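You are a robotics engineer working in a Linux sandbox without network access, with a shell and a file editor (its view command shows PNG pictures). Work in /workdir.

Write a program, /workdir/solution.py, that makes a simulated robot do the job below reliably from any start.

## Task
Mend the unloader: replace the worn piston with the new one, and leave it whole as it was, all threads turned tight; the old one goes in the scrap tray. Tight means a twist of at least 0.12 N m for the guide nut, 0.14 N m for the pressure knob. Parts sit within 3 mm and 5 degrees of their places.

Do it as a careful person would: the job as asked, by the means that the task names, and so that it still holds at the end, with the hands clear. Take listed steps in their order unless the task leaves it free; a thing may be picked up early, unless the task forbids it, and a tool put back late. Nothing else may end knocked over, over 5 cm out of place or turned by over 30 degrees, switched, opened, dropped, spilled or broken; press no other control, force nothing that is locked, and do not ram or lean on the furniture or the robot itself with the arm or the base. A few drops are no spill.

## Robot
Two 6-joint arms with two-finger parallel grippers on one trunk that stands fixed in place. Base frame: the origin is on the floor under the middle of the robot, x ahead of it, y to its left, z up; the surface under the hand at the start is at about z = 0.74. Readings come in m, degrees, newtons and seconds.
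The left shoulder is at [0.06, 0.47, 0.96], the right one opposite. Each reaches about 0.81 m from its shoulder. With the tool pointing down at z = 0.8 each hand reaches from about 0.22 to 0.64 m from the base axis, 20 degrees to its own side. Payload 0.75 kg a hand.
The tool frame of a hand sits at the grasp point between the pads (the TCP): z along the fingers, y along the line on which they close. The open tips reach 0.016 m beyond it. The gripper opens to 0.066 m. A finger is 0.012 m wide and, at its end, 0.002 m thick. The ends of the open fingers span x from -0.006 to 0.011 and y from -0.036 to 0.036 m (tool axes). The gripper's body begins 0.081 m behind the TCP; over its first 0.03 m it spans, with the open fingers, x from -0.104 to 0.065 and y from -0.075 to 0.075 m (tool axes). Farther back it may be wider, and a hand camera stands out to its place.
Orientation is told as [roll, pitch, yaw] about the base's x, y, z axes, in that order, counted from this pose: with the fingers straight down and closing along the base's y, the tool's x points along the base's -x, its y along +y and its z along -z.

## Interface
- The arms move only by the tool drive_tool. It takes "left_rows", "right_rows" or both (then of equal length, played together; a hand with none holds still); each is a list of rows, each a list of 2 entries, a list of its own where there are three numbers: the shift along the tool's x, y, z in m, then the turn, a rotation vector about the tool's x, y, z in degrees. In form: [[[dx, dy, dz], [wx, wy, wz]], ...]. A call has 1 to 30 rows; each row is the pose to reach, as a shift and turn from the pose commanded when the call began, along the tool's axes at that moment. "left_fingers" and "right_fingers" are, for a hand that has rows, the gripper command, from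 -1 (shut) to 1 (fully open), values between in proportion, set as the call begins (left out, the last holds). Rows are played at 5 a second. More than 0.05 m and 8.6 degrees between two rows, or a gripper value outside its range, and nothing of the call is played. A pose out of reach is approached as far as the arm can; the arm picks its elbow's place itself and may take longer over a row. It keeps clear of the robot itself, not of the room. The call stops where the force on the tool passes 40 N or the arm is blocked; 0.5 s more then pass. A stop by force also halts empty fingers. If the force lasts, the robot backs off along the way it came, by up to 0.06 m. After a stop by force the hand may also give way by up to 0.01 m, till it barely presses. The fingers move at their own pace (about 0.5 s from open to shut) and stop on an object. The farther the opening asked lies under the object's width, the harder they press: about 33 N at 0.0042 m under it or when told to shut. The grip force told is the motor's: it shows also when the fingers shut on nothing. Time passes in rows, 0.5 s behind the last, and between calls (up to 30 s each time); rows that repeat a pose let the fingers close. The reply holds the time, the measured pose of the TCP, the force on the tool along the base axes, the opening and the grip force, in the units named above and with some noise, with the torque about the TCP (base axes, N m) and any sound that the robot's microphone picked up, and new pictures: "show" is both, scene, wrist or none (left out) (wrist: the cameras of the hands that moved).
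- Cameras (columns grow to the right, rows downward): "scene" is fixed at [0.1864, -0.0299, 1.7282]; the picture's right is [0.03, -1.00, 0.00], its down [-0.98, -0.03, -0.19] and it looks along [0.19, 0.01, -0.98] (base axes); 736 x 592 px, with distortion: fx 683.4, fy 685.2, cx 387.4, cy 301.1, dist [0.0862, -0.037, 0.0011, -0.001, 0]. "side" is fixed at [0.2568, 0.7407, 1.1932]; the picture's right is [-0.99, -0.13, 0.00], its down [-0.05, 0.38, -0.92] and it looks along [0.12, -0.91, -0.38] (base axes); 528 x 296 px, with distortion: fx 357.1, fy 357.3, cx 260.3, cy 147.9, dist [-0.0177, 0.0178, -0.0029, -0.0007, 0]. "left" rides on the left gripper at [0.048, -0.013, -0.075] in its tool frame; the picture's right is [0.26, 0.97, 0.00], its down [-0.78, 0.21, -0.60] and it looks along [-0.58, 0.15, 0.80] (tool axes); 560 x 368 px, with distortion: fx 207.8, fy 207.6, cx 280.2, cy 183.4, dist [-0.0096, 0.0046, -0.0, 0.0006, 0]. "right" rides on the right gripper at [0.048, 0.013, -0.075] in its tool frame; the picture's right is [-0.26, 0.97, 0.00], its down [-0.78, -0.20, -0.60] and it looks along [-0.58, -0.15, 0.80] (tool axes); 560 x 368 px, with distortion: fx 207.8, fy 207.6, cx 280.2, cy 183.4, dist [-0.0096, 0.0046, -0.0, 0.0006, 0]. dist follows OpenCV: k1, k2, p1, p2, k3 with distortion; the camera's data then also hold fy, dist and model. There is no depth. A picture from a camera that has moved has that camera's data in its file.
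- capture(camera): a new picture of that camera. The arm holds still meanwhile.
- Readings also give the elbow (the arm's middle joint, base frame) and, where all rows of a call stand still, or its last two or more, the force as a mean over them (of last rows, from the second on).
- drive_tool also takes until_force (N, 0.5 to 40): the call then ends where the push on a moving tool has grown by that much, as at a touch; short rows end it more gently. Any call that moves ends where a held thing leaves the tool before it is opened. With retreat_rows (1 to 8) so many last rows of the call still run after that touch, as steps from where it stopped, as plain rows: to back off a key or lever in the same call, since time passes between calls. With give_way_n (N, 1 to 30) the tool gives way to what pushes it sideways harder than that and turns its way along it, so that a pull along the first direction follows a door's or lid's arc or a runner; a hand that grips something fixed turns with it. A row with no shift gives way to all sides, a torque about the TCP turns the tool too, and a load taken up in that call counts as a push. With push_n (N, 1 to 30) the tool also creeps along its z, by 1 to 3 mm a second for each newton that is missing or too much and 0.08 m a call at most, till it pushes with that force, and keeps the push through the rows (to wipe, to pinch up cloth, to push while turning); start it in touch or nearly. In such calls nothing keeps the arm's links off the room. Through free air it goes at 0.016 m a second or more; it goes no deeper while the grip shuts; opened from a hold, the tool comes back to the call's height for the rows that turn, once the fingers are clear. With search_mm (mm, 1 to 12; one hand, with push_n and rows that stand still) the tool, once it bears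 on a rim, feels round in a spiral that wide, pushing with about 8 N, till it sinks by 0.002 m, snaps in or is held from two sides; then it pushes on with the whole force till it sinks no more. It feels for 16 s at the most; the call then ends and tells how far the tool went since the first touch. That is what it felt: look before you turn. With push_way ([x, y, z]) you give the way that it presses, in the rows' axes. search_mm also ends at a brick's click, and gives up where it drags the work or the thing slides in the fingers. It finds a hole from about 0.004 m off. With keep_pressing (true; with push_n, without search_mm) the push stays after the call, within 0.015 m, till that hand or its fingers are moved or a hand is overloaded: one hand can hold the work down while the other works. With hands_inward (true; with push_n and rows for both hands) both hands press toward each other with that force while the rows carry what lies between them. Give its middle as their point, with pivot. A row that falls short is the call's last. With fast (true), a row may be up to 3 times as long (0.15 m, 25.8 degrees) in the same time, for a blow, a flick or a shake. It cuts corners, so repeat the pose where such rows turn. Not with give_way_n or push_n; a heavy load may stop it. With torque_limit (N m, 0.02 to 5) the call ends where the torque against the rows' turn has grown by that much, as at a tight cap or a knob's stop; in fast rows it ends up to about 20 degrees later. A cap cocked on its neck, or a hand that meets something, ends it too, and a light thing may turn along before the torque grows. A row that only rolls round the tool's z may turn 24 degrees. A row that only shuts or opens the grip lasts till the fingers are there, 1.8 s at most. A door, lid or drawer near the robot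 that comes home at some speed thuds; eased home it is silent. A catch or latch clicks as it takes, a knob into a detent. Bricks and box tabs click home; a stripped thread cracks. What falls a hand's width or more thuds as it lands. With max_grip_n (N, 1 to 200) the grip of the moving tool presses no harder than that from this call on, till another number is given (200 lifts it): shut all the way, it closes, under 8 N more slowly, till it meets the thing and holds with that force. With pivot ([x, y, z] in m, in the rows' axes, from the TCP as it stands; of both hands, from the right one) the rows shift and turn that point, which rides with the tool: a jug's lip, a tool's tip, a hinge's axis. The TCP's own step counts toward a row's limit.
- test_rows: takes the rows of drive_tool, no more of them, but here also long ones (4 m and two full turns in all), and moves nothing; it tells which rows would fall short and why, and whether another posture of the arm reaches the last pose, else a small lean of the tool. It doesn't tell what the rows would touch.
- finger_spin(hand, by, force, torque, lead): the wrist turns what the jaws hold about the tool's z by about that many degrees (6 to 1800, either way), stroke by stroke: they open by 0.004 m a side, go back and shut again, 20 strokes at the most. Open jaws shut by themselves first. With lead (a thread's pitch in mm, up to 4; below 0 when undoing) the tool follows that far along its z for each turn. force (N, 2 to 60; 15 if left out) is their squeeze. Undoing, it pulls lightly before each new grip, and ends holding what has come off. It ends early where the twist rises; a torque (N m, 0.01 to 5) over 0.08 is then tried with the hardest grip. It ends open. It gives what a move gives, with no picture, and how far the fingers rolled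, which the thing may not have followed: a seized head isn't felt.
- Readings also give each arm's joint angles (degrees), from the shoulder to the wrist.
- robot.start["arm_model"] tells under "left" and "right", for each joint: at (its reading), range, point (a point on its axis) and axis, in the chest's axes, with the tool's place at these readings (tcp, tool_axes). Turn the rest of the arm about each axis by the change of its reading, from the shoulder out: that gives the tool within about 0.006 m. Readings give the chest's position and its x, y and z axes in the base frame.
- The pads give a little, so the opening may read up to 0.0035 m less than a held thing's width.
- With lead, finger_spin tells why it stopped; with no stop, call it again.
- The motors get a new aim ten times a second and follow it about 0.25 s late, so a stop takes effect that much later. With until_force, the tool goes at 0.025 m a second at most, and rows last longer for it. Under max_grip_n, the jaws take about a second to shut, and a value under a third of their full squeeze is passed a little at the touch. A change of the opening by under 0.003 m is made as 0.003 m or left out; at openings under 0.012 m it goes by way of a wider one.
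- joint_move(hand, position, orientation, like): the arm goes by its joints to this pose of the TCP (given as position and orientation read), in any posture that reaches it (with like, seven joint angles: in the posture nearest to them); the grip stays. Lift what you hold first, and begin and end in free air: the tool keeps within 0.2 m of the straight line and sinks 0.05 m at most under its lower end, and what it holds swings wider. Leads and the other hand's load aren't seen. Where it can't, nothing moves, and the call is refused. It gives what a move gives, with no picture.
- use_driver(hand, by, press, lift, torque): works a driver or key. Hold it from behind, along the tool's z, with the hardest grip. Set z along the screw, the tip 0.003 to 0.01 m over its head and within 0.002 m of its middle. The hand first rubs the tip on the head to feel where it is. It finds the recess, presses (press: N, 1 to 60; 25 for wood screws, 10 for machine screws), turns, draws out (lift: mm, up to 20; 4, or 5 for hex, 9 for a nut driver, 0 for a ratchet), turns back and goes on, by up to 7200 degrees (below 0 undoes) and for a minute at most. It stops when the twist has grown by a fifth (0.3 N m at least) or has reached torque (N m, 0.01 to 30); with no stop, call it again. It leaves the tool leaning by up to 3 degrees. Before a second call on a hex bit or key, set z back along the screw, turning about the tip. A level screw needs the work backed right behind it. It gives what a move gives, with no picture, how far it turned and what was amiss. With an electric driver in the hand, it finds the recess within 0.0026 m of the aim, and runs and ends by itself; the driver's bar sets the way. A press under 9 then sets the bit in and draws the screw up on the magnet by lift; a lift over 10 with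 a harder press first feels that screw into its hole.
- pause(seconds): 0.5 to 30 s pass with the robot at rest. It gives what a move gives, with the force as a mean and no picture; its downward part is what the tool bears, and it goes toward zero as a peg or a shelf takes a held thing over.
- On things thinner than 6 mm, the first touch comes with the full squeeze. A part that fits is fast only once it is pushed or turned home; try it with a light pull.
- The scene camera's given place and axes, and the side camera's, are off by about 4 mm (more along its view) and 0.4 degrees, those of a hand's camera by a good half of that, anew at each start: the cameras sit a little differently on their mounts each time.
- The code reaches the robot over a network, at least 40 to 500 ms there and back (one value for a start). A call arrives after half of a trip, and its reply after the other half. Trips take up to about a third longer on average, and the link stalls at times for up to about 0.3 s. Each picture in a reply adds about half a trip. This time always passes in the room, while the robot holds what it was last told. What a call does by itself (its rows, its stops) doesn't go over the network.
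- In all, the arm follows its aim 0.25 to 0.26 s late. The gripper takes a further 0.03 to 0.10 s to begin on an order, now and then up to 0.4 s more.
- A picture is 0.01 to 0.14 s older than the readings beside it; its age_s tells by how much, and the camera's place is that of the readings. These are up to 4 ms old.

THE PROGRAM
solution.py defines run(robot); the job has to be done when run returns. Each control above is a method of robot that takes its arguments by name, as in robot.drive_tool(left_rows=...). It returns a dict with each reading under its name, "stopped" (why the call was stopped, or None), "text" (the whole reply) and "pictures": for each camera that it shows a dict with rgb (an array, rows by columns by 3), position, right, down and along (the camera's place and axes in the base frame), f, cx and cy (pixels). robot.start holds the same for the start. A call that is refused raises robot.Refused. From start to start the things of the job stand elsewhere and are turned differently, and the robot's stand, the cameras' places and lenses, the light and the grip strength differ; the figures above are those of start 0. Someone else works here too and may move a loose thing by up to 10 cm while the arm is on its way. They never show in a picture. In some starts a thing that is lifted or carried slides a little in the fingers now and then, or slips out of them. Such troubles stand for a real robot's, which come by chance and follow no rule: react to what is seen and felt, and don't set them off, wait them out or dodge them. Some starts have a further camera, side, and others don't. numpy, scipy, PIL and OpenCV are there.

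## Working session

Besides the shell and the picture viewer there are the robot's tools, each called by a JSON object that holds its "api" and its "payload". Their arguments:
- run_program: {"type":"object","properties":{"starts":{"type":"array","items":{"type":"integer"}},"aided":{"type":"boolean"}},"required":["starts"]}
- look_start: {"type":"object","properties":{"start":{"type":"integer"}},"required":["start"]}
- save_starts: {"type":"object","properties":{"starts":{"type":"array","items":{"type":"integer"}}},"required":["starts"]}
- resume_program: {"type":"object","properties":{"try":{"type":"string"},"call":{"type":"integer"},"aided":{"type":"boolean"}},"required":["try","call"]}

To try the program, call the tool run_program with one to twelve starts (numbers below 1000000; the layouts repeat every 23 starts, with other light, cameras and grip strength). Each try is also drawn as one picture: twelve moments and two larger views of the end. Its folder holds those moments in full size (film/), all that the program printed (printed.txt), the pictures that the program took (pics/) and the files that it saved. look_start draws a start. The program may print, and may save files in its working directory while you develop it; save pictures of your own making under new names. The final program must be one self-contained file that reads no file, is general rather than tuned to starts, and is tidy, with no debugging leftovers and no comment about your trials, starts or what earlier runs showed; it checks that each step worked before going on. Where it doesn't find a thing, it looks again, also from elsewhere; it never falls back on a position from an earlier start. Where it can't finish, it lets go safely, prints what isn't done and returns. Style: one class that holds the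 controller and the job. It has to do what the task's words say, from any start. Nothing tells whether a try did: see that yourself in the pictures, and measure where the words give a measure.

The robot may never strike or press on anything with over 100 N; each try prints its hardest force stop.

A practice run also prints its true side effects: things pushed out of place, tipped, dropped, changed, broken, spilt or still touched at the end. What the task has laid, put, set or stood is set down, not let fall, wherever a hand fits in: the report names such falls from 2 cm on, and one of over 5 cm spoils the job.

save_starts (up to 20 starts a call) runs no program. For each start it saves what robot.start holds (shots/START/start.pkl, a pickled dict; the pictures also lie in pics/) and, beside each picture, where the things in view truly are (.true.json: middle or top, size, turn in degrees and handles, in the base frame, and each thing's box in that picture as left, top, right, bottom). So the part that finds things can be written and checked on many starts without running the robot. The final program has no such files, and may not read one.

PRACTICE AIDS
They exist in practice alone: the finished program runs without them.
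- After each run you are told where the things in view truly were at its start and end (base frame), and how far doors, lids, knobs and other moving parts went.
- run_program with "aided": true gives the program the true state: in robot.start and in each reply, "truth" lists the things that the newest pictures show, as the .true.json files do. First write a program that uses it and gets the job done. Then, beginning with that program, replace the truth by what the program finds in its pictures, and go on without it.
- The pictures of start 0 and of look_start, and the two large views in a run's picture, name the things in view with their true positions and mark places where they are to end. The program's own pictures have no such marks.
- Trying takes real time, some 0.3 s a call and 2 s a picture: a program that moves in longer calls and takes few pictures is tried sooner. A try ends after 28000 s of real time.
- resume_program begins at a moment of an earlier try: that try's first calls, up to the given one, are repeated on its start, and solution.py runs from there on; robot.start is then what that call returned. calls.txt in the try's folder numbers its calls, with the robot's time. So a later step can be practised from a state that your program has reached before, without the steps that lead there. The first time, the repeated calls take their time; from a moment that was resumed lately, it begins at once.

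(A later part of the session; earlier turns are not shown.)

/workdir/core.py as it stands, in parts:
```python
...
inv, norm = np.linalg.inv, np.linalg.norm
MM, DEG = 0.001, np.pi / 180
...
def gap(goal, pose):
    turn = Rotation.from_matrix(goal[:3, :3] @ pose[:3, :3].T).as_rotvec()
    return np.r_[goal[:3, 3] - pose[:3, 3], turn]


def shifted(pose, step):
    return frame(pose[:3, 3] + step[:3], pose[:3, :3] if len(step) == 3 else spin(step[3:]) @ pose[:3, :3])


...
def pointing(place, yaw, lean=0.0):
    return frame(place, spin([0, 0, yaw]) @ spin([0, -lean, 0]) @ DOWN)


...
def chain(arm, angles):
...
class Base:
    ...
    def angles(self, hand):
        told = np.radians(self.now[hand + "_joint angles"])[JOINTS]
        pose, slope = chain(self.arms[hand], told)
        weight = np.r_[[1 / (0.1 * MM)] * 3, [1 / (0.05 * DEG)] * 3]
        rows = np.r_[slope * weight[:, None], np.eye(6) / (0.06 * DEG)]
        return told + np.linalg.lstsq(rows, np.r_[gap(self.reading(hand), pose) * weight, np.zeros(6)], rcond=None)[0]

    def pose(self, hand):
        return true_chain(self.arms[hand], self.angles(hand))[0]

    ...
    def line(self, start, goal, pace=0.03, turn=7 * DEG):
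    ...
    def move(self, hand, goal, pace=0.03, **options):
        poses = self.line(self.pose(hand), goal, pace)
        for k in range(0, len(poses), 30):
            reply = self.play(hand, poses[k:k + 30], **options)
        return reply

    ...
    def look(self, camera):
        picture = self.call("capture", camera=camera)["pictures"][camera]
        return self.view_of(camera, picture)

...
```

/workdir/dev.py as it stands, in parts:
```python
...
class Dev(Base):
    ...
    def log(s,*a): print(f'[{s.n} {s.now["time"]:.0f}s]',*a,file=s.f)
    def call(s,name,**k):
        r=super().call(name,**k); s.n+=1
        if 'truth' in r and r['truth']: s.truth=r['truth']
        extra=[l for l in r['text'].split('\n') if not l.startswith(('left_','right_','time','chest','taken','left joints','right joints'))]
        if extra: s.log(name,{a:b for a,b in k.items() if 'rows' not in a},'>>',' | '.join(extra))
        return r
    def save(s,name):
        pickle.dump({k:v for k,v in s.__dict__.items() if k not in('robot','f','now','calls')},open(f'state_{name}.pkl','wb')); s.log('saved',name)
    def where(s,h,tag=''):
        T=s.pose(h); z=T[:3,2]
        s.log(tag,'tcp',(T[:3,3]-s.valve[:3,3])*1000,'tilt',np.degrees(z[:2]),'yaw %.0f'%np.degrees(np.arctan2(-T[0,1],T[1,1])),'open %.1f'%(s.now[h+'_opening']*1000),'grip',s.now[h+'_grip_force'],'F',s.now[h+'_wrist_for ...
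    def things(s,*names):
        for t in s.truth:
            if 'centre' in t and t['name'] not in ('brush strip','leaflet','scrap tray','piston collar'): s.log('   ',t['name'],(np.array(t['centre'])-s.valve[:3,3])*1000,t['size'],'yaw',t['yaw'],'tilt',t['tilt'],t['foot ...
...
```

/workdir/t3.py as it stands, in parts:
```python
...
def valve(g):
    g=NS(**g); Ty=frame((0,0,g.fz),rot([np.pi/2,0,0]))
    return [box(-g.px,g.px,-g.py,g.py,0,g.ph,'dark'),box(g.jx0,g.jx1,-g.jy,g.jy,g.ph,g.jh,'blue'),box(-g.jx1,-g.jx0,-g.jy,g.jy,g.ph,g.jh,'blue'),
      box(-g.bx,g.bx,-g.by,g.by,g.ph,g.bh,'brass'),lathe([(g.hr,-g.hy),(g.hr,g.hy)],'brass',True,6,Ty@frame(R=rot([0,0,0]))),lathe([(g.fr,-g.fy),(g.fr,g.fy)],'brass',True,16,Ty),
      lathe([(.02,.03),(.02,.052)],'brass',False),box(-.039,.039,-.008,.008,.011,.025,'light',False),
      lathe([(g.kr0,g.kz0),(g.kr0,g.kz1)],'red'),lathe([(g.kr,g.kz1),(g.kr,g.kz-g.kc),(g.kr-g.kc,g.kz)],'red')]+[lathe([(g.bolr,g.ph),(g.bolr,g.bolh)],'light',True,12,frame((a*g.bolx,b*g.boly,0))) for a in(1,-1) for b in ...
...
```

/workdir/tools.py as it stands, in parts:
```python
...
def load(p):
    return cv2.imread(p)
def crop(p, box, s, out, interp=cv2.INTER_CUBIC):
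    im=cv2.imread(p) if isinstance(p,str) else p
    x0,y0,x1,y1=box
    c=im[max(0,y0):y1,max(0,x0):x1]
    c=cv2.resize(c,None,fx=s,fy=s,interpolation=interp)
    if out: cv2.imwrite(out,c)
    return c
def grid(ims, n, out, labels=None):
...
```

View /workdir/v/a.png

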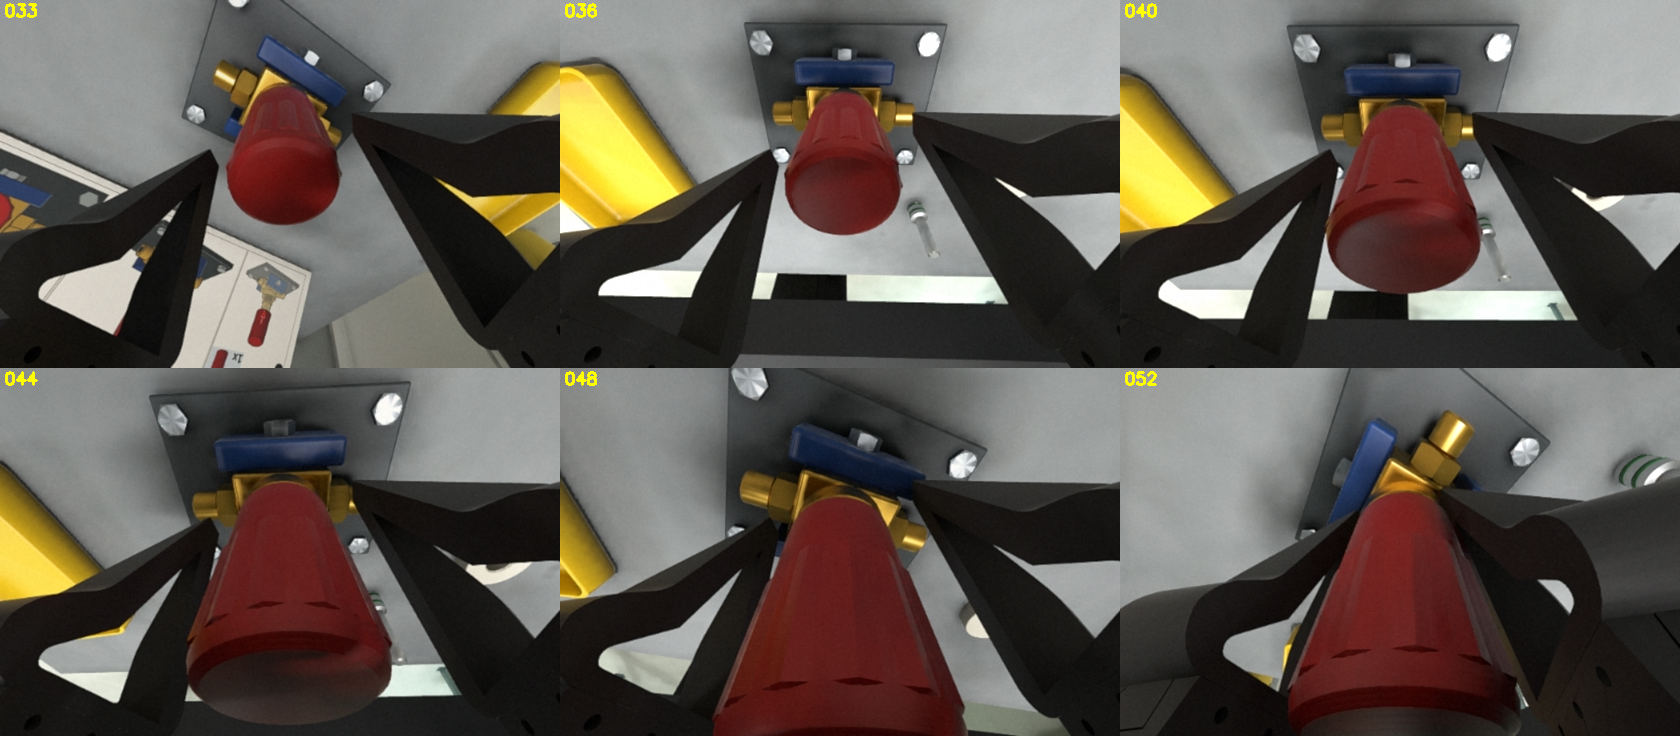

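View /workdir/start0/pics/000_scene.png

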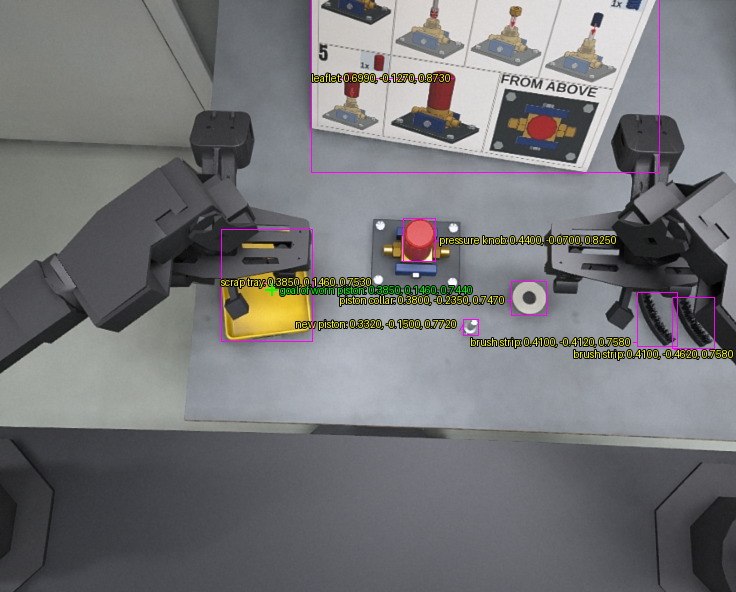

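```bash
cd /workdir; cat >> dev.py <<'EOF'
    def roll(s,h,by,**o):
        n=int(np.ceil(abs(by)/23.9))
        return s.call('drive_tool',**{h+'_rows':[[[0,0,0],[0,0,by*(i+1)/n]] for i in range(n)]},**o)
    def jaws(s,h,opening,force=None,n=1):
        o={h+'_fingers':float(np.clip(opening/0.033-1,-1,1))}
        if force: o['max_grip_n']=force
        return s.call('drive_tool',**{h+'_rows':[[[0,0,0],[0,0,0]]]*n},**o)
    def j6(s,h): return s.now[h+'_joint angles'][6]
EOF
cat > solution.py <<'EOF'
import sys; sys.path.insert(0,'/workdir')
from dev import *
def run(robot):
    s=Dev(robot,'/workdir/runs/006_start0/state_a.pkl'); h='right'
    s.log(s.arms[h].limits/DEG, s.j6(h))
    for i in range(7):
        s.roll(h,160-s.j6(h)); s.where(h,'back'); s.log('j6',s.j6(h))
        s.jaws(h,0,20); s.where(h,'shut')
        s.roll(h,-320); s.where(h,'rolled'); s.log('j6',s.j6(h))
        s.look(h); s.things()
        P=s.pose(h)
        s.move(h,shifted(P,np.array([0,0,.006]))); s.where(h,'pull')
        if s.pose(h)[2,3]-P[2,3]>0.004: break
        s.move(h,P); s.where(h,'relax')
        s.jaws(h,0.052); s.where(h,'open')
    s.save('b')
EOF
```

```text
(no output)
```

{"api": "resume_program", "payload": {"try": "006_start0", "call": 28, "aided": true}}

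```text
start 0: the program ran to its end; ended at 100 s after 40 calls; force stops 0; side effects: ul knob is still touched; picture: runs/007_start0/film.png
truly, at the start (base frame, m): new piston middle [0.332, -0.15, 0.772], turned -164.0 degrees; pressure knob middle [0.44, -0.07, 0.825], turned -90.0 degrees; scrap tray top [0.385, 0.146, 0.744], turned -81.0 degrees; scrap tray middle [0.385, 0.146, 0.753], turned -81.0 degrees; piston collar middle [0.38, -0.235, 0.747], turned -90.0 degrees; brush strip middle [0.41, -0.412, 0.758], turned 0.0 degrees; brush strip middle [0.41, -0.462, 0.758], turned 0.0 degrees; brush strip middle [0.41, -0.512, 0.758], turned 0.0 degrees; leaflet middle [0.699, -0.127, 0.873], turned -98.0 degrees; brush strip middle [0.41, -0.562, 0.758], turned 0.0 degrees
truly, at the end (base frame, m): new piston middle [0.332, -0.15, 0.772], turned -164.0 degrees; pressure knob middle [0.441, -0.069, 0.841], turned 14.0 degrees; scrap tray top [0.385, 0.146, 0.744], turned -81.0 degrees; piston collar middle [0.38, -0.235, 0.747], turned -90.0 degrees; scrap tray middle [0.385, 0.146, 0.753], turned -81.0 degrees; leaflet middle [0.699, -0.127, 0.873], turned -98.0 degrees; brush strip middle [0.41, -0.412, 0.758], turned 0.0 degrees; brush strip middle [0.41, -0.462, 0.758], turned 0.0 degrees
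```

```bash
cd /workdir; cat runs/007_start0/dev.txt | cut -c1-250 | grep -v "new piston"
```

```text
[28 33s] [[-175.  175.]
 [-104.   70.]
 [   2.  178.]
 [-175.  175.]
 [-105.  126.]
 [-175.  175.]] 1.4
[29 36s] back tcp [-1.76 -1.19 98.94] tilt [-0.43 -0.15] yaw -113 open 66.0 grip 0.1 F [-3.2, -2.1, -4.0] M [0.21, -0.05, -0.03] elbow 56
[29 36s] j6 159.6
[30 37s] shut tcp [-0.64 -1.27 99.81] tilt [-0.14 -0.16] yaw -114 open 39.8 grip 19.2 F [3.4, 5.6, 0.5] M [-0.05, -0.02, -0.01] elbow 56
[31 41s] rolled tcp [ -1.45  -0.11 101.05] tilt [-0.25  0.1 ] yaw -154 open 39.0 grip 18.7 F [4.3, 3.7, 0.0] M [0.16, 0.03, -0.04] elbow 56
[31 41s] j6 -159.5
[32 41s]     pressure knob [ 0.  0. 86.] [0.041, 0.041, 0.066] yaw -139.0 tilt 0 [0.793, 0.859]
[33 42s] pull tcp [ -1.79  -0.03 101.15] tilt [-0.3   0.06] yaw -154 open 39.0 grip 19.4 F [-3.6, -3.6, -15.5] M [0.21, -0.18, 0.01] elbow 56
[34 43s] relax tcp [ -1.79  -0.03 101.15] tilt [-0.3   0.06] yaw -154 open 39.0 grip 19.3 F [-4.4, -4.3, -15.3] M [0.12, -0.14, 0.07] elbow 56
[35 44s] open tcp [  0.28   1.68 107.52] tilt [0.17 0.55] yaw -154 open 52.0 grip 0.1 F [0.7, 0.1, -5.0] M [0.16, -0.14, -0.02] elbow 55
[36 47s] back tcp [  3.29   3.73 114.27] tilt [1.07 1.16] yaw -113 open 52.0 grip 0.1 F [10.1, 11.1, -0.9] M [-0.14, 0.13, 0.02] elbow 55
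[36 47s] j6 159.9
[37 49s] shut tcp [  2.14   4.32 114.09] tilt [1.01 1.22] yaw -113 open 39.2 grip 19.3 F [6.0, 7.5, 0.0] M [-0.15, -0.03, 0.06] elbow 55
[38 52s] rolled tcp [  4.18   2.43 115.36] tilt [1.12 1.23] yaw -154 open 39.0 grip 18.3 F [-1.5, -0.7, -2.8] M [-0.31, 0.03, -0.03] elbow 55
[38 52s] j6 -159.5
[39 52s]     pressure knob [ 0.  0. 88.] [0.041, 0.041, 0.066] yaw 179.0 tilt 0 [0.795, 0.861]
[40 53s] pull tcp [  4.04   2.4  115.36] tilt [1.05 1.23] yaw -154 open 39.0 grip 18.1 F [-3.1, -3.8, -10.8] M [0.08, -0.38, -0.03] elbow 55
[41 54s] relax tcp [  4.05   2.42 115.37] tilt [1.02 1.27] yaw -154 open 39.0 grip 18.4 F [5.3, 6.0, -7.0] M [-0.17, -0.11, -0.04] elbow 55
[42 55s] open tcp [  4.3    2.43 115.27] tilt [1.07 1.31] yaw -154 open 52.0 grip 0.1 F [3.5, 3.3, 0.3] M [-0.07, 0.07, -0.02] elbow 55
[43 59s] back tcp [  2.75   0.6  118.59] tilt [0.61 0.68] yaw -113 open 52.0 grip 0.0 F [1.3, 0.3, -1.8] M [-0.07, 0.05, -0.01] elbow 54
[43 59s] j6 159.2
[44 60s] shut tcp [  0.68   2.69 118.81] tilt [0.65 0.67] yaw -113 open 39.2 grip 19.3 F [-3.9, -1.5, -0.2] M [-0.04, -0.3, -0.05] elbow 54
[45 64s] rolled tcp [  1.55   1.59 120.14] tilt [0.64 0.83] yaw -154 open 39.2 grip 17.8 F [4.7, 6.0, 0.2] M [-0.06, 0.29, -0.01] elbow 55
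[45 64s] j6 -159.5
[46 64s]     pressure knob [ 0.  0. 89.] [0.041, 0.041, 0.066] yaw 134.0 tilt 0 [0.796, 0.862]
[47 64s] pull tcp [  1.43   1.58 120.14] tilt [0.66 0.82] yaw -154 open 39.2 grip 18.0 F [5.5, 6.2, -8.9] M [0.42, -0.05, -0.06] elbow 55
[48 65s] relax tcp [  1.23   1.59 120.42] tilt [0.51 0.72] yaw -154 open 39.2 grip 18.2 F [-7.9, -7.6, -17.3] M [0.23, -0.25, 0.01] elbow 54
[49 67s] open tcp [  1.55   1.51 120.44] tilt [0.58 0.71] yaw -154 open 52.0 grip 0.2 F [-2.1, -3.5, -0.8] M [0.11, -0.02, -0.02] elbow 54
[50 71s] back tcp [  2.36   1.51 123.93] tilt [0.67 0.71] yaw -113 open 52.0 grip 0.0 F [11.6, 12.1, -1.2] M [-0.12, 0.19, -0.01] elbow 54
[50 71s] j6 159.5
[51 72s] shut tcp [  0.76   1.91 124.11] tilt [0.5  0.57] yaw -113 open 40.0 grip 19.2 F [1.6, 1.0, -1.6] M [0.13, -0.23, -0.02] elbow 54
[52 75s] rolled tcp [  1.46   1.4  125.04] tilt [0.67 0.78] yaw -154 open 40.0 grip 19.3 F [1.0, 2.0, -0.8] M [0.3, -0.02, -0.01] elbow 54
[52 75s] j6 -159.5
[53 75s]     pressure knob [ 0.  0. 90.] [0.041, 0.041, 0.066] yaw 93.0 tilt 0 [0.797, 0.863]
[54 76s] pull tcp [  0.85   1.09 126.3 ] tilt [0.45 0.57] yaw -154 open 40.4 grip 20.5 F [-7.2, -6.6, -15.0] M [0.14, -0.19, -0.02] elbow 54
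[55 77s] relax tcp [  0.65   1.08 127.02] tilt [0.45 0.56] yaw -154 open 40.0 grip 19.6 F [9.8, 10.3, 0.9] M [-0.21, 0.27, -0.05] elbow 54
[56 79s] open tcp [  0.79   1.12 127.11] tilt [0.5 0.6] yaw -154 open 52.0 grip 0.0 F [-4.6, -4.8, -1.7] M [0.12, -0.09, -0.02] elbow 54
[57 82s] back tcp [  0.68  -0.18 126.01] tilt [0.46 0.42] yaw -113 open 52.0 grip 0.1 F [-2.5, -3.0, -4.5] M [0.16, -0.15, 0.01] elbow 54
[57 82s] j6 159.5
[58 84s] shut tcp [  0.57   2.01 126.84] tilt [0.7  0.77] yaw -113 open 40.2 grip 18.8 F [7.2, 8.4, -0.8] M [-0.03, -0.01, 0.0] elbow 54
[59 88s] rolled tcp [  0.26   0.59 128.62] tilt [0.65 0.58] yaw -154 open 40.2 grip 19.2 F [-0.9, -2.0, -0.5] M [0.04, -0.04, -0.01] elbow 54
[59 88s] j6 -159.8
[60 88s]     pressure knob [ 0. -1. 92.] [0.041, 0.041, 0.066] yaw 53.0 tilt 1 [0.799, 0.866]
[61 88s] pull tcp [  0.6    0.31 131.31] tilt [0.56 0.51] yaw -154 open 40.2 grip 20.1 F [0.7, 0.4, -4.7] M [0.16, -0.12, 0.0] elbow 54
[62 89s] relax tcp [  1.03   0.63 131.7 ] tilt [0.71 0.62] yaw -154 open 40.2 grip 19.3 F [1.8, 2.1, -2.3] M [0.14, -0.15, 0.01] elbow 54
[63 90s] open tcp [  1.44   1.04 131.64] tilt [0.81 0.77] yaw -154 open 52.2 grip 0.1 F [9.4, 9.3, 0.0] M [-0.15, 0.15, -0.03] elbow 54
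[64 94s] back tcp [  0.99   0.4  130.71] tilt [0.77 0.67] yaw -113 open 52.2 grip 0.0 F [9.3, 9.5, -0.8] M [-0.15, 0.07, -0.01] elbow 54
[64 94s] j6 159.6
[65 95s] shut tcp [  0.37   0.28 129.63] tilt [0.7  0.69] yaw -114 open 39.6 grip 19.1 F [2.0, 3.4, -1.1] M [0.07, -0.06, -0.02] elbow 54
[66 99s] rolled tcp [ -0.36  -0.22 130.  ] tilt [0.62 0.44] yaw -154 open 39.6 grip 19.3 F [-0.6, -1.4, 0.5] M [-0.04, 0.1, 0.01] elbow 54
[66 99s] j6 -159.7
[67 99s]     pressure knob [ 0.  0. 92.] [0.041, 0.041, 0.066] yaw 14.0 tilt 1 [0.798, 0.865]
[68 100s] pull tcp [  1.26   1.66 139.42] tilt [0.77 0.61] yaw -153 open 39.6 grip 19.4 F [-3.8, -4.2, -4.5] M [0.12, -0.05, -0.01] elbow 53
[68 100s] saved b
```

```bash
cd /workdir; cat > solution.py <<'EOF'
import sys; sys.path.insert(0,'/workdir')
from dev import *
def run(robot):
    s=Dev(robot,'/workdir/runs/007_start0/state_b.pkl'); h='right'; k=s.valve[:3,3]
    P=s.pose(h); yaw=np.arctan2(-P[0,1],P[1,1])
    for z in (.16,.18,.20):
        s.move(h,pointing(k+[0,0,z],yaw),0.01); s.where(h); s.look('side'); s.things()
    s.roll(h,0-s.j6(h)); P=s.pose(h); yaw=np.arctan2(-P[0,1],P[1,1])
    s.move(h,pointing(k+[0.04,-.14,.20],yaw)); s.where(h); s.look('scene'); s.things()
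    for z in (.09,.08,.075,.07,.065):
        s.move(h,pointing(k+[0.04,-.14,z],yaw),0.02); s.where(h)
    s.look('side'); s.things()
    s.jaws(h,0.06); s.move(h,pointing(k+[0.04,-.14,.16],yaw)); s.look('scene'); s.things()
    out=[]
    for yaw,back,z,lean in ((45,.0,.13,0),(45,.03,.12,0),(0,.04,.11,10),(90,.04,.11,10),(45,.06,.09,25),(45,.08,.07,45),(0,.08,.07,45)):
        a=np.radians(yaw); G=pointing(k+[-back*np.cos(a),-back*np.sin(a),z],a,lean*DEG)
        s.move(h,G); s.where(h); v=s.look(h); out.append(v)
    s.things()
    s.move(h,pointing(k+[-.04,-.04,.14],45*DEG))
    pickle.dump((out,s.valve),open('views.pkl','wb'))
    s.save('c')
EOF
```

```text
(no output)
```

{"api": "resume_program", "payload": {"try": "007_start0", "call": 68, "aided": true}}

```text
start 0: the program ran to its end; ended at 137 s after 33 calls; force stops 0; side effects: none; picture: runs/008_start0/film.png
truly, at the start (base frame, m): new piston middle [0.332, -0.15, 0.772], turned -164.0 degrees; pressure knob middle [0.44, -0.07, 0.825], turned -90.0 degrees; scrap tray top [0.385, 0.146, 0.744], turned -81.0 degrees; scrap tray middle [0.385, 0.146, 0.753], turned -81.0 degrees; piston collar middle [0.38, -0.235, 0.747], turned -90.0 degrees; brush strip middle [0.41, -0.412, 0.758], turned 0.0 degrees; brush strip middle [0.41, -0.462, 0.758], turned 0.0 degrees; brush strip middle [0.41, -0.512, 0.758], turned 0.0 degrees; leaflet middle [0.699, -0.127, 0.873], turned -98.0 degrees; brush strip middle [0.41, -0.562, 0.758], turned 0.0 degrees
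truly, at the end (base frame, m): new piston middle [0.332, -0.15, 0.772], turned -164.0 degrees; valve spring middle [0.44, -0.07, 0.835], turned -90.0 degrees; guide nut middle [0.44, -0.07, 0.811], turned -90.0 degrees; pressure knob middle [0.482, -0.209, 0.773], turned -146.0 degrees; worn piston middle [0.44, -0.07, 0.812], turned -90.0 degrees; scrap tray top [0.385, 0.146, 0.744], turned -81.0 degrees; piston collar middle [0.38, -0.235, 0.747], turned -90.0 degrees; scrap tray middle [0.385, 0.146, 0.753], turned -81.0 degrees; leaflet middle [0.699, -0.127, 0.873], turned -98.0 degrees; brush strip middle [0.41, -0.412, 0.758], turned 0.0 degrees; brush strip middle [0.41, -0.462, 0.758], turned 0.0 degrees; brush strip middle [0.41, -0.512, 0.758], turned 0.0 degrees
```

```bash
cd /workdir; cat runs/008_start0/dev.txt | cut -c1-200 | grep -v "new piston"; ls runs/008_start0/pics/*.png; python -c "
from tools import *
import glob
fs=sorted(glob.glob('runs/008_start0/pics/*_right.png'))[-7:]
grid([crop(f,(140,0,420,260),2,None) for f in fs],4,'v/a.png',[f[-13:] for f in fs])
"
```

```text
[69 101s]  tcp [  0.91   2.12 158.68] tilt [0.23 0.27] yaw -153 open 39.6 grip 18.8 F [1.3, 1.8, -5.1] M [0.12, -0.22, 0.05] elbow 49
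[70 101s]     guide nut [ 0.  0. 71.] [0.024, 0.028, 0.017] yaw -90.0 tilt 0 [0.802, 0.819]
[70 101s]     pressure knob [  0.   1. 120.] [0.041, 0.041, 0.066] yaw 14.0 tilt 2 [0.827, 0.894]
[71 103s]  tcp [  1.94  -1.45 182.6 ] tilt [0.12 0.5 ] yaw -153 open 39.6 grip 19.0 F [0.6, 1.3, -5.2] M [0.11, -0.18, 0.04] elbow 46
[72 103s]     valve spring [ 0.  0. 95.] [0.021, 0.021, 0.032] yaw -90.0 tilt 0 [0.819, 0.851]
[72 103s]     guide nut [ 0.  0. 71.] [0.024, 0.028, 0.017] yaw -90.0 tilt 0 [0.802, 0.819]
[72 103s]     pressure knob [  1.  -2. 144.] [0.041, 0.041, 0.066] yaw 14.0 tilt 2 [0.851, 0.918]
[73 104s]  tcp [  2.23  -0.99 204.69] tilt [0.4  0.37] yaw -154 open 39.6 grip 19.5 F [-6.8, -7.9, -1.9] M [0.15, -0.02, 0.05] elbow 42
[74 104s]     valve spring [ 0.  0. 95.] [0.021, 0.021, 0.032] yaw -90.0 tilt 0 [0.819, 0.851]
[74 104s]     guide nut [ 0.  0. 71.] [0.024, 0.028, 0.017] yaw -90.0 tilt 0 [0.802, 0.819]
[74 104s]     pressure knob [  1.  -2. 166.] [0.041, 0.041, 0.066] yaw 13.0 tilt 2 [0.873, 0.94]
[76 108s]  tcp [  38.91 -139.45  201.23] tilt [0.19 0.6 ] yaw 46 open 39.6 grip 19.3 F [11.7, 8.1, 0.5] M [-0.19, 0.11, -0.01] elbow 70
[77 108s]     valve spring [ 0.  0. 95.] [0.021, 0.021, 0.032] yaw -90.0 tilt 0 [0.819, 0.851]
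[77 108s]     guide nut [ 0.  0. 71.] [0.024, 0.028, 0.017] yaw -90.0 tilt 0 [0.802, 0.819]
[77 108s]     pressure knob [  38. -140.  163.] [0.041, 0.041, 0.066] yaw -146.0 tilt 2 [0.869, 0.937]
[77 108s]     worn piston [ 0.  0. 72.] [0.017, 0.017, 0.064] yaw -90.0 tilt 0 [0.78, 0.844]
[78 110s]  tcp [  39.17 -143.13   92.47] tilt [0.2 0.3] yaw 46 open 39.6 grip 19.6 F [1.1, 0.2, 2.4] M [-0.04, 0.19, -0.03] elbow 80
[79 111s]  tcp [  36.76 -141.07   76.86] tilt [-0.58 -0.17] yaw 46 open 39.6 grip 19.2 F [-7.8, -4.7, 0.6] M [-0.08, 0.22, -0.03] elbow 80
[80 112s]  tcp [  41.29 -138.7    74.14] tilt [0.43 0.17] yaw 47 open 39.6 grip 18.8 F [-1.1, -1.0, 0.6] M [-0.05, 0.16, -0.03] elbow 80
[81 113s]  tcp [  41.47 -139.18   72.62] tilt [0.38 0.11] yaw 47 open 39.6 grip 19.5 F [1.3, 0.3, 6.5] M [-0.11, 0.25, -0.01] elbow 80
[82 114s]  tcp [  43.31 -138.21   71.47] tilt [0.73 0.41] yaw 46 open 39.6 grip 20.1 F [-2.7, -2.2, 14.6] M [-0.12, 0.13, -0.01] elbow 80
[83 114s]     valve spring [ 0.  0. 95.] [0.021, 0.021, 0.032] yaw -90.0 tilt 0 [0.819, 0.851]
[83 114s]     guide nut [ 0.  0. 71.] [0.024, 0.028, 0.017] yaw -90.0 tilt 0 [0.802, 0.819]
[83 114s]     pressure knob [  42. -139.   33.] [0.041, 0.041, 0.066] yaw -146.0 tilt 0 [0.74, 0.806]
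[83 114s]     worn piston [ 0.  0. 72.] [0.017, 0.017, 0.064] yaw -90.0 tilt 0 [0.78, 0.844]
[86 117s]     valve spring [ 0.  0. 95.] [0.021, 0.021, 0.032] yaw -90.0 tilt 0 [0.819, 0.851]
[86 117s]     guide nut [ 0.  0. 71.] [0.024, 0.028, 0.017] yaw -90.0 tilt 0 [0.802, 0.819]
[86 117s]     pressure knob [  42. -139.   33.] [0.041, 0.041, 0.066] yaw -146.0 tilt 0 [0.74, 0.806]
[86 117s]     worn piston [ 0.  0. 72.] [0.017, 0.017, 0.064] yaw -90.0 tilt 0 [0.78, 0.844]
[87 119s]  tcp [  1.08  -2.97 128.18] tilt [-0.11 -0.51] yaw 45 open 59.6 grip 0.0 F [-9.2, -9.9, -1.6] M [0.19, -0.13, 0.04] elbow 53
[89 120s]  tcp [-20.87 -21.09 118.93] tilt [-0.14 -0.24] yaw 44 open 59.6 grip 0.1 F [8.3, 9.5, -1.9] M [-0.14, 0.06, 0.0] elbow 67
[91 123s]  tcp [-39.43   0.09 111.12] tilt [10.17 -0.1 ] yaw 0 open 59.6 grip 0.0 F [7.3, 10.4, -2.8] M [-0.16, 0.16, -0.03] elbow 75
[93 127s]  tcp [ -0.5  -39.23 109.42] tilt [ 0.17 10.  ] yaw 90 open 59.6 grip 0.1 F [-7.3, -6.3, 0.7] M [0.06, -0.2, -0.06] elbow 76
[95 129s]  tcp [-41.89 -43.63  92.07] tilt [17.32 17.28] yaw 45 open 59.6 grip 0.1 F [7.1, 7.5, -2.5] M [-0.14, 0.17, -0.07] elbow 105
[97 131s] drive_tool {} >> right hand out of reach, approached as far as the arm can: row 3 (row 3: the arm can't take that pose from this posture; short by 0.018 m and 3.0 degrees)
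[97 131s]  tcp [-53.01 -49.6   79.5 ] tilt [24.03 24.93] yaw 45 open 59.6 grip 0.2 F [4.2, 4.5, -3.0] M [-0.12, 0.08, -0.12] elbow 118
[99 134s]  tcp [-75.4    0.73  80.17] tilt [41.53  0.27] yaw -0 open 59.6 grip 0.1 F [-1.8, -7.4, 2.7] M [0.06, 0.02, 0.19] elbow 100
[100 134s]     valve spring [ 0.  0. 95.] [0.021, 0.021, 0.032] yaw -90.0 tilt 0 [0.819, 0.851]
[100 134s]     guide nut [ 0.  0. 71.] [0.024, 0.028, 0.017] yaw -90.0 tilt 0 [0.802, 0.819]
[100 134s]     pressure knob [  42. -139.   33.] [0.041, 0.041, 0.066] yaw -146.0 tilt 0 [0.74, 0.806]
[100 134s]     worn piston [ 0.  0. 72.] [0.017, 0.017, 0.064] yaw -90.0 tilt 0 [0.78, 0.844]
[101 137s] saved c
runs/008_start0/pics/089_side.png
runs/008_start0/pics/091_side.png
runs/008_start0/pics/093_side.png
runs/008_start0/pics/097_scene.png
runs/008_start0/pics/103_side.png
runs/008_start0/pics/107_scene.png
runs/008_start0/pics/109_right.png
runs/008_start0/pics/111_right.png
runs/008_start0/pics/113_right.png
runs/008_start0/pics/116_right.png
runs/008_start0/pics/118_right.png
runs/008_start0/pics/120_right.png
runs/008_start0/pics/123_right.png
```

View /workdir/v/a.png

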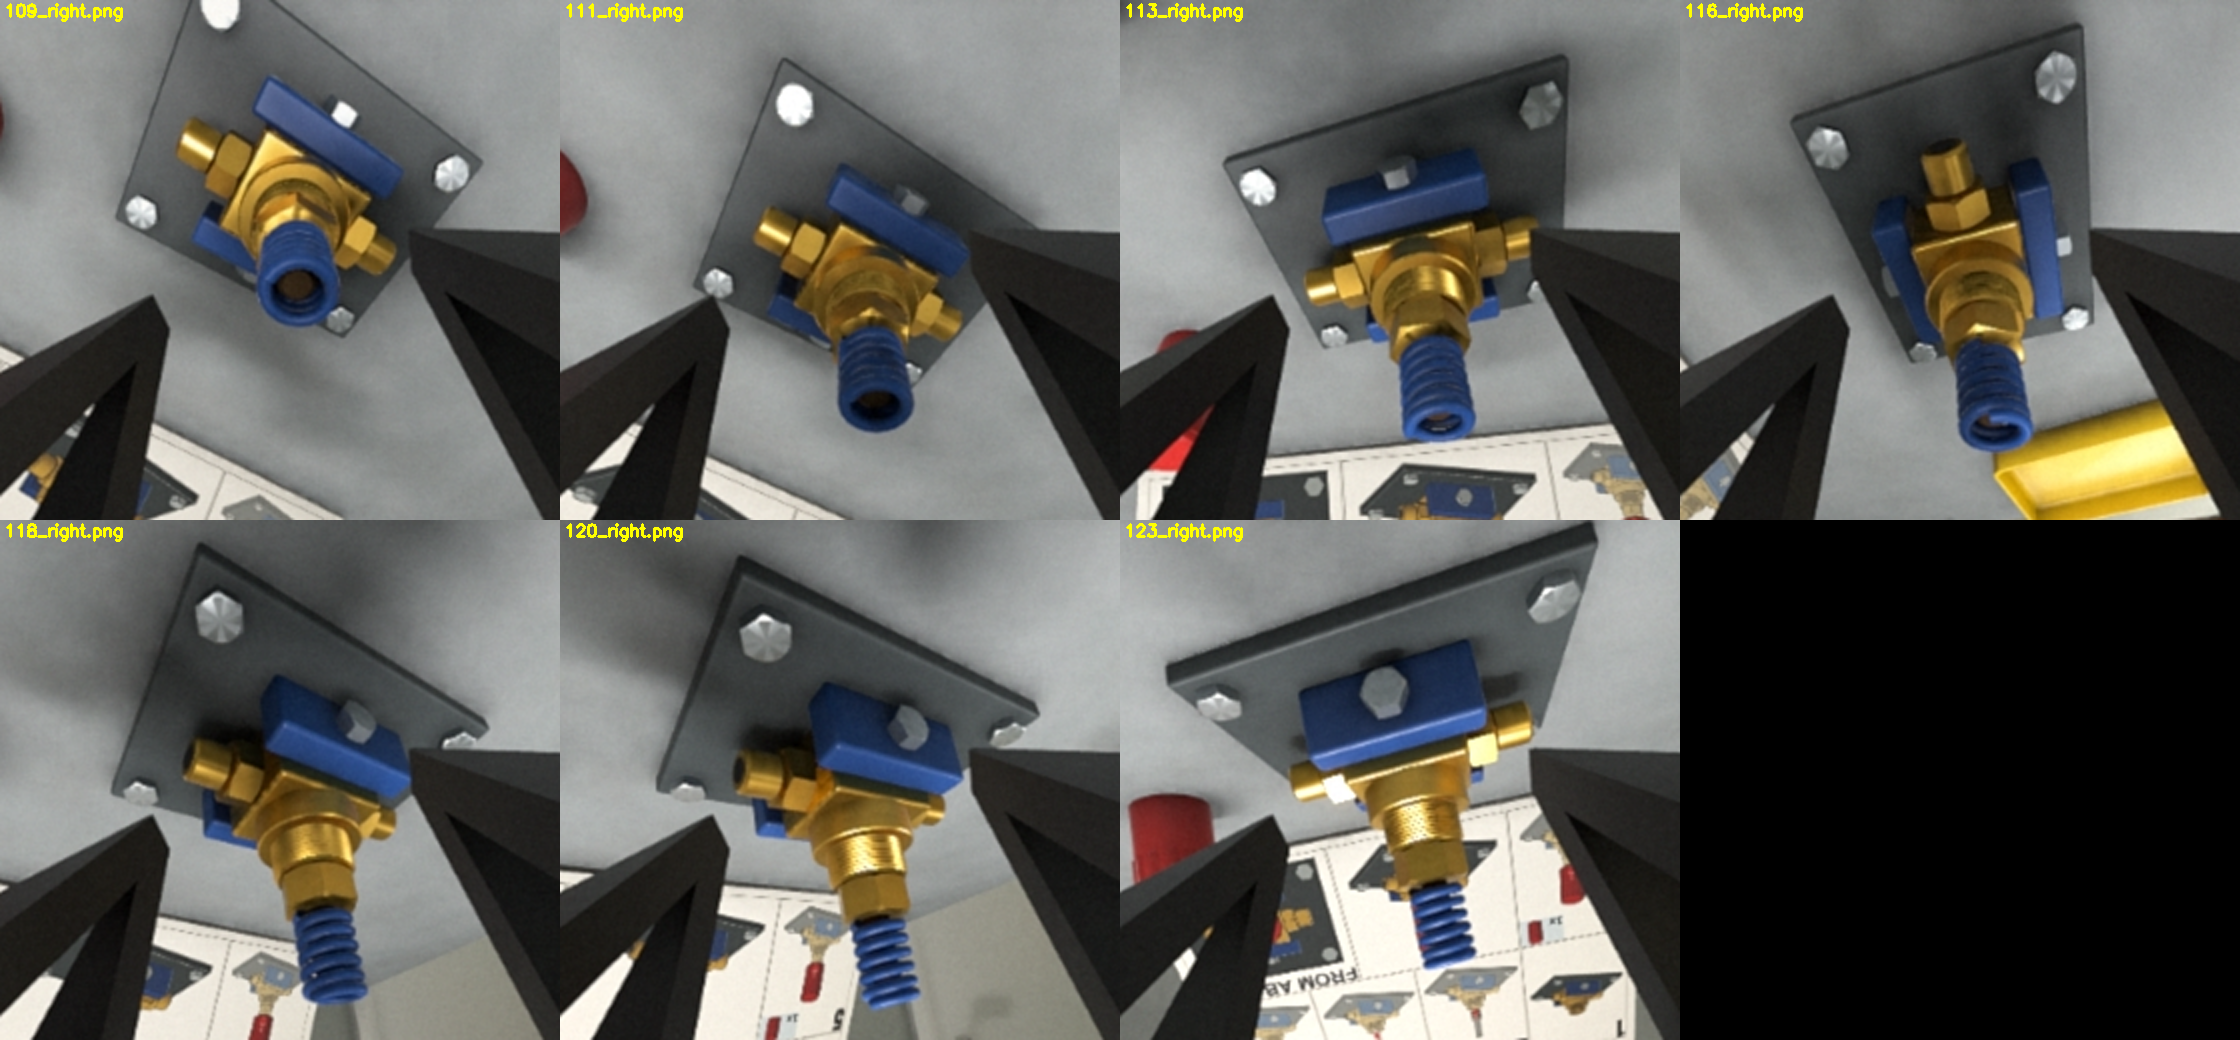

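```bash
cd /workdir; cat > solution.py <<'EOF'
import sys; sys.path.insert(0,'/workdir')
from dev import *
def run(robot):
    s=Dev(robot,'/workdir/runs/008_start0/state_c.pkl'); h='right'; k=s.valve[:3,3]; arm=s.arms[h]
    s.move(h,pointing(k+[0,0,.16],45*DEG))
    q=s.angles(h)+arm.slack; L=[]
    def rec(tag): L.append((tag,s.now['time'],q.copy(),s.angles(h),s.now[h+'_wrist_force'],s.now[h+'_wrist_torque']))
    def go(qs,tag):
        nonlocal q
        O=chain(arm,q)[0]; rows=[]
        for x in qs:
            st=gap(inv(O)@chain(arm,x)[0],np.eye(4)); rows.append([st[:3].tolist(),np.degrees(st[3:]).tolist()])
        s.call('drive_tool',right_rows=rows); q=qs[-1].copy(); rec(tag)
    rec('start')
    for i in range(6): s.call('pause',seconds=1.0); rec('pause')
    for i in range(6): go([q],'still')
    for i in range(4): go([q]*10,'still10')
    e=np.eye(6)*DEG
    for i in range(8):
        sg=(-1)**i; go([q+e[5]*sg*20*(j+1) for j in range(5)],'roll')
    for j in range(5):
        for sg,n in ((1,8),(-1,16),(1,16),(-1,8)):
            for i in range(n): go([q+e[j]*sg*0.2],f'j{j}')
    pickle.dump(L,open('L.pkl','wb'))
EOF
```

```text
(no output)
```

{"api": "resume_program", "payload": {"try": "008_start0", "call": 101, "aided": true}}

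```text
start 0: the program ran to its end; ended at 376 s after 265 calls; force stops 0; side effects: none; picture: runs/009_start0/film.png
truly, at the start (base frame, m): new piston middle [0.332, -0.15, 0.772], turned -164.0 degrees; pressure knob middle [0.44, -0.07, 0.825], turned -90.0 degrees; scrap tray top [0.385, 0.146, 0.744], turned -81.0 degrees; scrap tray middle [0.385, 0.146, 0.753], turned -81.0 degrees; piston collar middle [0.38, -0.235, 0.747], turned -90.0 degrees; brush strip middle [0.41, -0.412, 0.758], turned 0.0 degrees; brush strip middle [0.41, -0.462, 0.758], turned 0.0 degrees; brush strip middle [0.41, -0.512, 0.758], turned 0.0 degrees; leaflet middle [0.699, -0.127, 0.873], turned -98.0 degrees; brush strip middle [0.41, -0.562, 0.758], turned 0.0 degrees
truly, at the end (base frame, m): new piston middle [0.332, -0.15, 0.772], turned -164.0 degrees; valve spring middle [0.44, -0.07, 0.835], turned -90.0 degrees; guide nut middle [0.44, -0.07, 0.811], turned -90.0 degrees; pressure knob middle [0.482, -0.209, 0.773], turned -146.0 degrees; worn piston middle [0.44, -0.07, 0.812], turned -90.0 degrees; scrap tray top [0.385, 0.146, 0.744], turned -81.0 degrees; piston collar middle [0.38, -0.235, 0.747], turned -90.0 degrees; leaflet middle [0.699, -0.127, 0.873], turned -98.0 degrees; scrap tray middle [0.385, 0.146, 0.753], turned -81.0 degrees; brush strip middle [0.41, -0.412, 0.758], turned 0.0 degrees; brush strip middle [0.41, -0.462, 0.758], turned 0.0 degrees
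```

```bash
cd /workdir; cat >> tools.py <<'EOF'
def plot(series,W=700,H=400,title=''):
    im=np.full((H,W,3),255,np.uint8)
    X=np.concatenate([np.asarray(s[0],float) for s in series]); Y=np.concatenate([np.asarray(s[1],float) for s in series])
    x0,x1,y0,y1=X.min(),X.max()+1e-9,Y.min(),Y.max()+1e-9
    f=lambda x,y:(int(50+(x-x0)/(x1-x0)*(W-60)),int(H-25-(y-y0)/(y1-y0)*(H-45)))
    for t in np.linspace(0,1,6):
        y=y0+t*(y1-y0); cv2.line(im,f(x0,y),f(x1,y),(225,225,225)); cv2.putText(im,'%.2f'%y,(0,f(x0,y)[1]),0,.38,(0,0,0))
        x=x0+t*(x1-x0); cv2.line(im,f(x,y0),f(x,y1),(225,225,225)); cv2.putText(im,'%.2f'%x,(f(x,y0)[0]-15,H-8),0,.38,(0,0,0))
    cols=[(0,0,200),(200,0,0),(0,150,0),(0,140,255),(150,0,150),(100,100,0),(0,0,0)]
    for i,s in enumerate(series):
        P=[f(x,y) for x,y in zip(s[0],s[1])]
        if len(s)<3:
            for a,b in zip(P,P[1:]): cv2.line(im,a,b,cols[i%7],1,cv2.LINE_AA)
        for p in P: cv2.circle(im,p,2,cols[i%7],-1)
    cv2.putText(im,title,(60,14),0,.5,(0,0,0)); return im
EOF
python - <<'EOF'
from tools import *
L=pickle.load(open('runs/009_start0/L.pkl','rb'))
np.set_printoptions(precision=2)
for l in L[:25]: print(l[0],l[1],np.degrees(l[3]-l[2]),l[4],l[5])
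ims=[]
for j in range(5):
    S=[l for l in L if l[0]==f'j{j}']
    c=np.degrees([l[2][j] for l in S]); m=np.degrees([l[3][j] for l in S])
    ims.append(plot([(c-c[-1],m-c[-1])],title=f'j{j}'))
S=L
ims.append(plot([(np.arange(len(L)),np.degrees([l[3][j]-l[2][j] for l in L])) for j in range(5)]))
grid(ims,3,'v/a.png')
EOF
```

```text
start 138.0 [ 0.12 -0.37  0.11  0.22 -0.17 -0.07] [-10.1, -10.2, -1.3] [0.21, -0.09, 0.04]
pause 139.6 [ 0.11 -0.33 -0.02  0.22 -0.18 -0.08] [-10.7, -10.5, -1.4] [0.18, -0.13, -0.01]
pause 141.2 [ 0.08 -0.27 -0.13  0.21 -0.12 -0.1 ] [-8.8, -9.4, -0.6] [0.15, -0.1, -0.01]
pause 142.8 [ 0.07 -0.27 -0.14  0.21 -0.13 -0.1 ] [-9.1, -7.8, -1.4] [0.17, -0.08, -0.01]
pause 144.4 [ 0.06 -0.22 -0.23  0.2  -0.09 -0.11] [-6.8, -6.6, -0.7] [0.14, -0.09, -0.02]
pause 146.1 [ 0.05 -0.21 -0.24  0.2  -0.1  -0.11] [-7.1, -6.8, -0.3] [0.17, -0.03, -0.03]
pause 147.7 [ 0.04 -0.18 -0.3   0.2  -0.07 -0.12] [-7.1, -5.7, -0.1] [0.14, -0.05, -0.01]
still 148.5 [ 0.04 -0.16 -0.29  0.21 -0.08 -0.12] [-5.5, -6.7, -0.9] [0.09, -0.02, 0.02]
still 149.3 [ 0.06 -0.15 -0.29  0.16 -0.08 -0.11] [-5.7, -6.1, -0.3] [0.14, -0.07, -0.02]
still 150.2 [ 0.04 -0.15 -0.29  0.15 -0.08 -0.12] [-5.6, -5.1, -0.3] [0.13, -0.06, 0.01]
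still 151.0 [ 0.04 -0.14 -0.31  0.15 -0.07 -0.12] [-5.1, -4.7, -0.9] [0.12, -0.01, 0.01]
still 151.8 [ 0.04 -0.13 -0.32  0.15 -0.07 -0.12] [-5.7, -6.2, -0.2] [0.12, -0.02, -0.04]
still 152.6 [ 0.03 -0.12 -0.32  0.16 -0.08 -0.06] [-4.2, -5.1, -0.9] [0.09, -0.01, -0.02]
still10 155.2 [ 0.03 -0.07 -0.41  0.16 -0.02 -0.07] [-4.8, -4.4, -0.8] [0.11, 0.0, 0.01]
still10 157.8 [ 0.01 -0.06 -0.41  0.16 -0.02 -0.08] [-4.4, -3.6, -0.4] [0.09, -0.03, 0.02]
still10 160.5 [-0.   -0.05 -0.43  0.15 -0.04 -0.08] [-3.6, -3.5, 0.0] [0.05, 0.01, 0.02]
still10 163.1 [ 0.01 -0.02 -0.46  0.12 -0.03 -0.08] [-2.8, -2.4, 0.3] [0.05, -0.01, -0.02]
roll 164.7 [-0.01 -0.02 -0.43  0.18  0.29 -0.82] [-5.5, -5.3, -1.4] [0.06, -0.15, -0.02]
roll 166.3 [-0.02  0.04 -0.74  0.16  0.47  0.1 ] [-3.6, -4.0, 0.0] [-0.05, -0.01, 0.05]
roll 167.9 [-0.04  0.04 -0.73  0.23  0.38 -0.68] [-0.7, -0.5, 1.5] [-0.12, 0.04, 0.05]
roll 169.6 [-0.01  0.04 -0.28  0.26  0.17  0.2 ] [6.8, 7.6, 1.3] [-0.17, 0.16, 0.0]
roll 171.2 [-0.03  0.07 -0.42  0.29  0.24 -0.44] [-8.9, -8.5, -1.5] [0.08, -0.02, 0.0]
roll 172.9 [-0.03  0.08 -0.45  0.25  0.21 -0.01] [-1.5, -0.7, 0.2] [-0.07, 0.1, -0.04]
roll 174.6 [-0.02  0.1  -0.52  0.25  0.42 -0.67] [-4.5, -5.2, -0.9] [0.09, 0.0, 0.04]
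roll 176.2 [-0.04  0.1  -0.56  0.16  0.46  0.49] [-6.2, -7.1, -1.5] [0.17, -0.15, -0.01]
```

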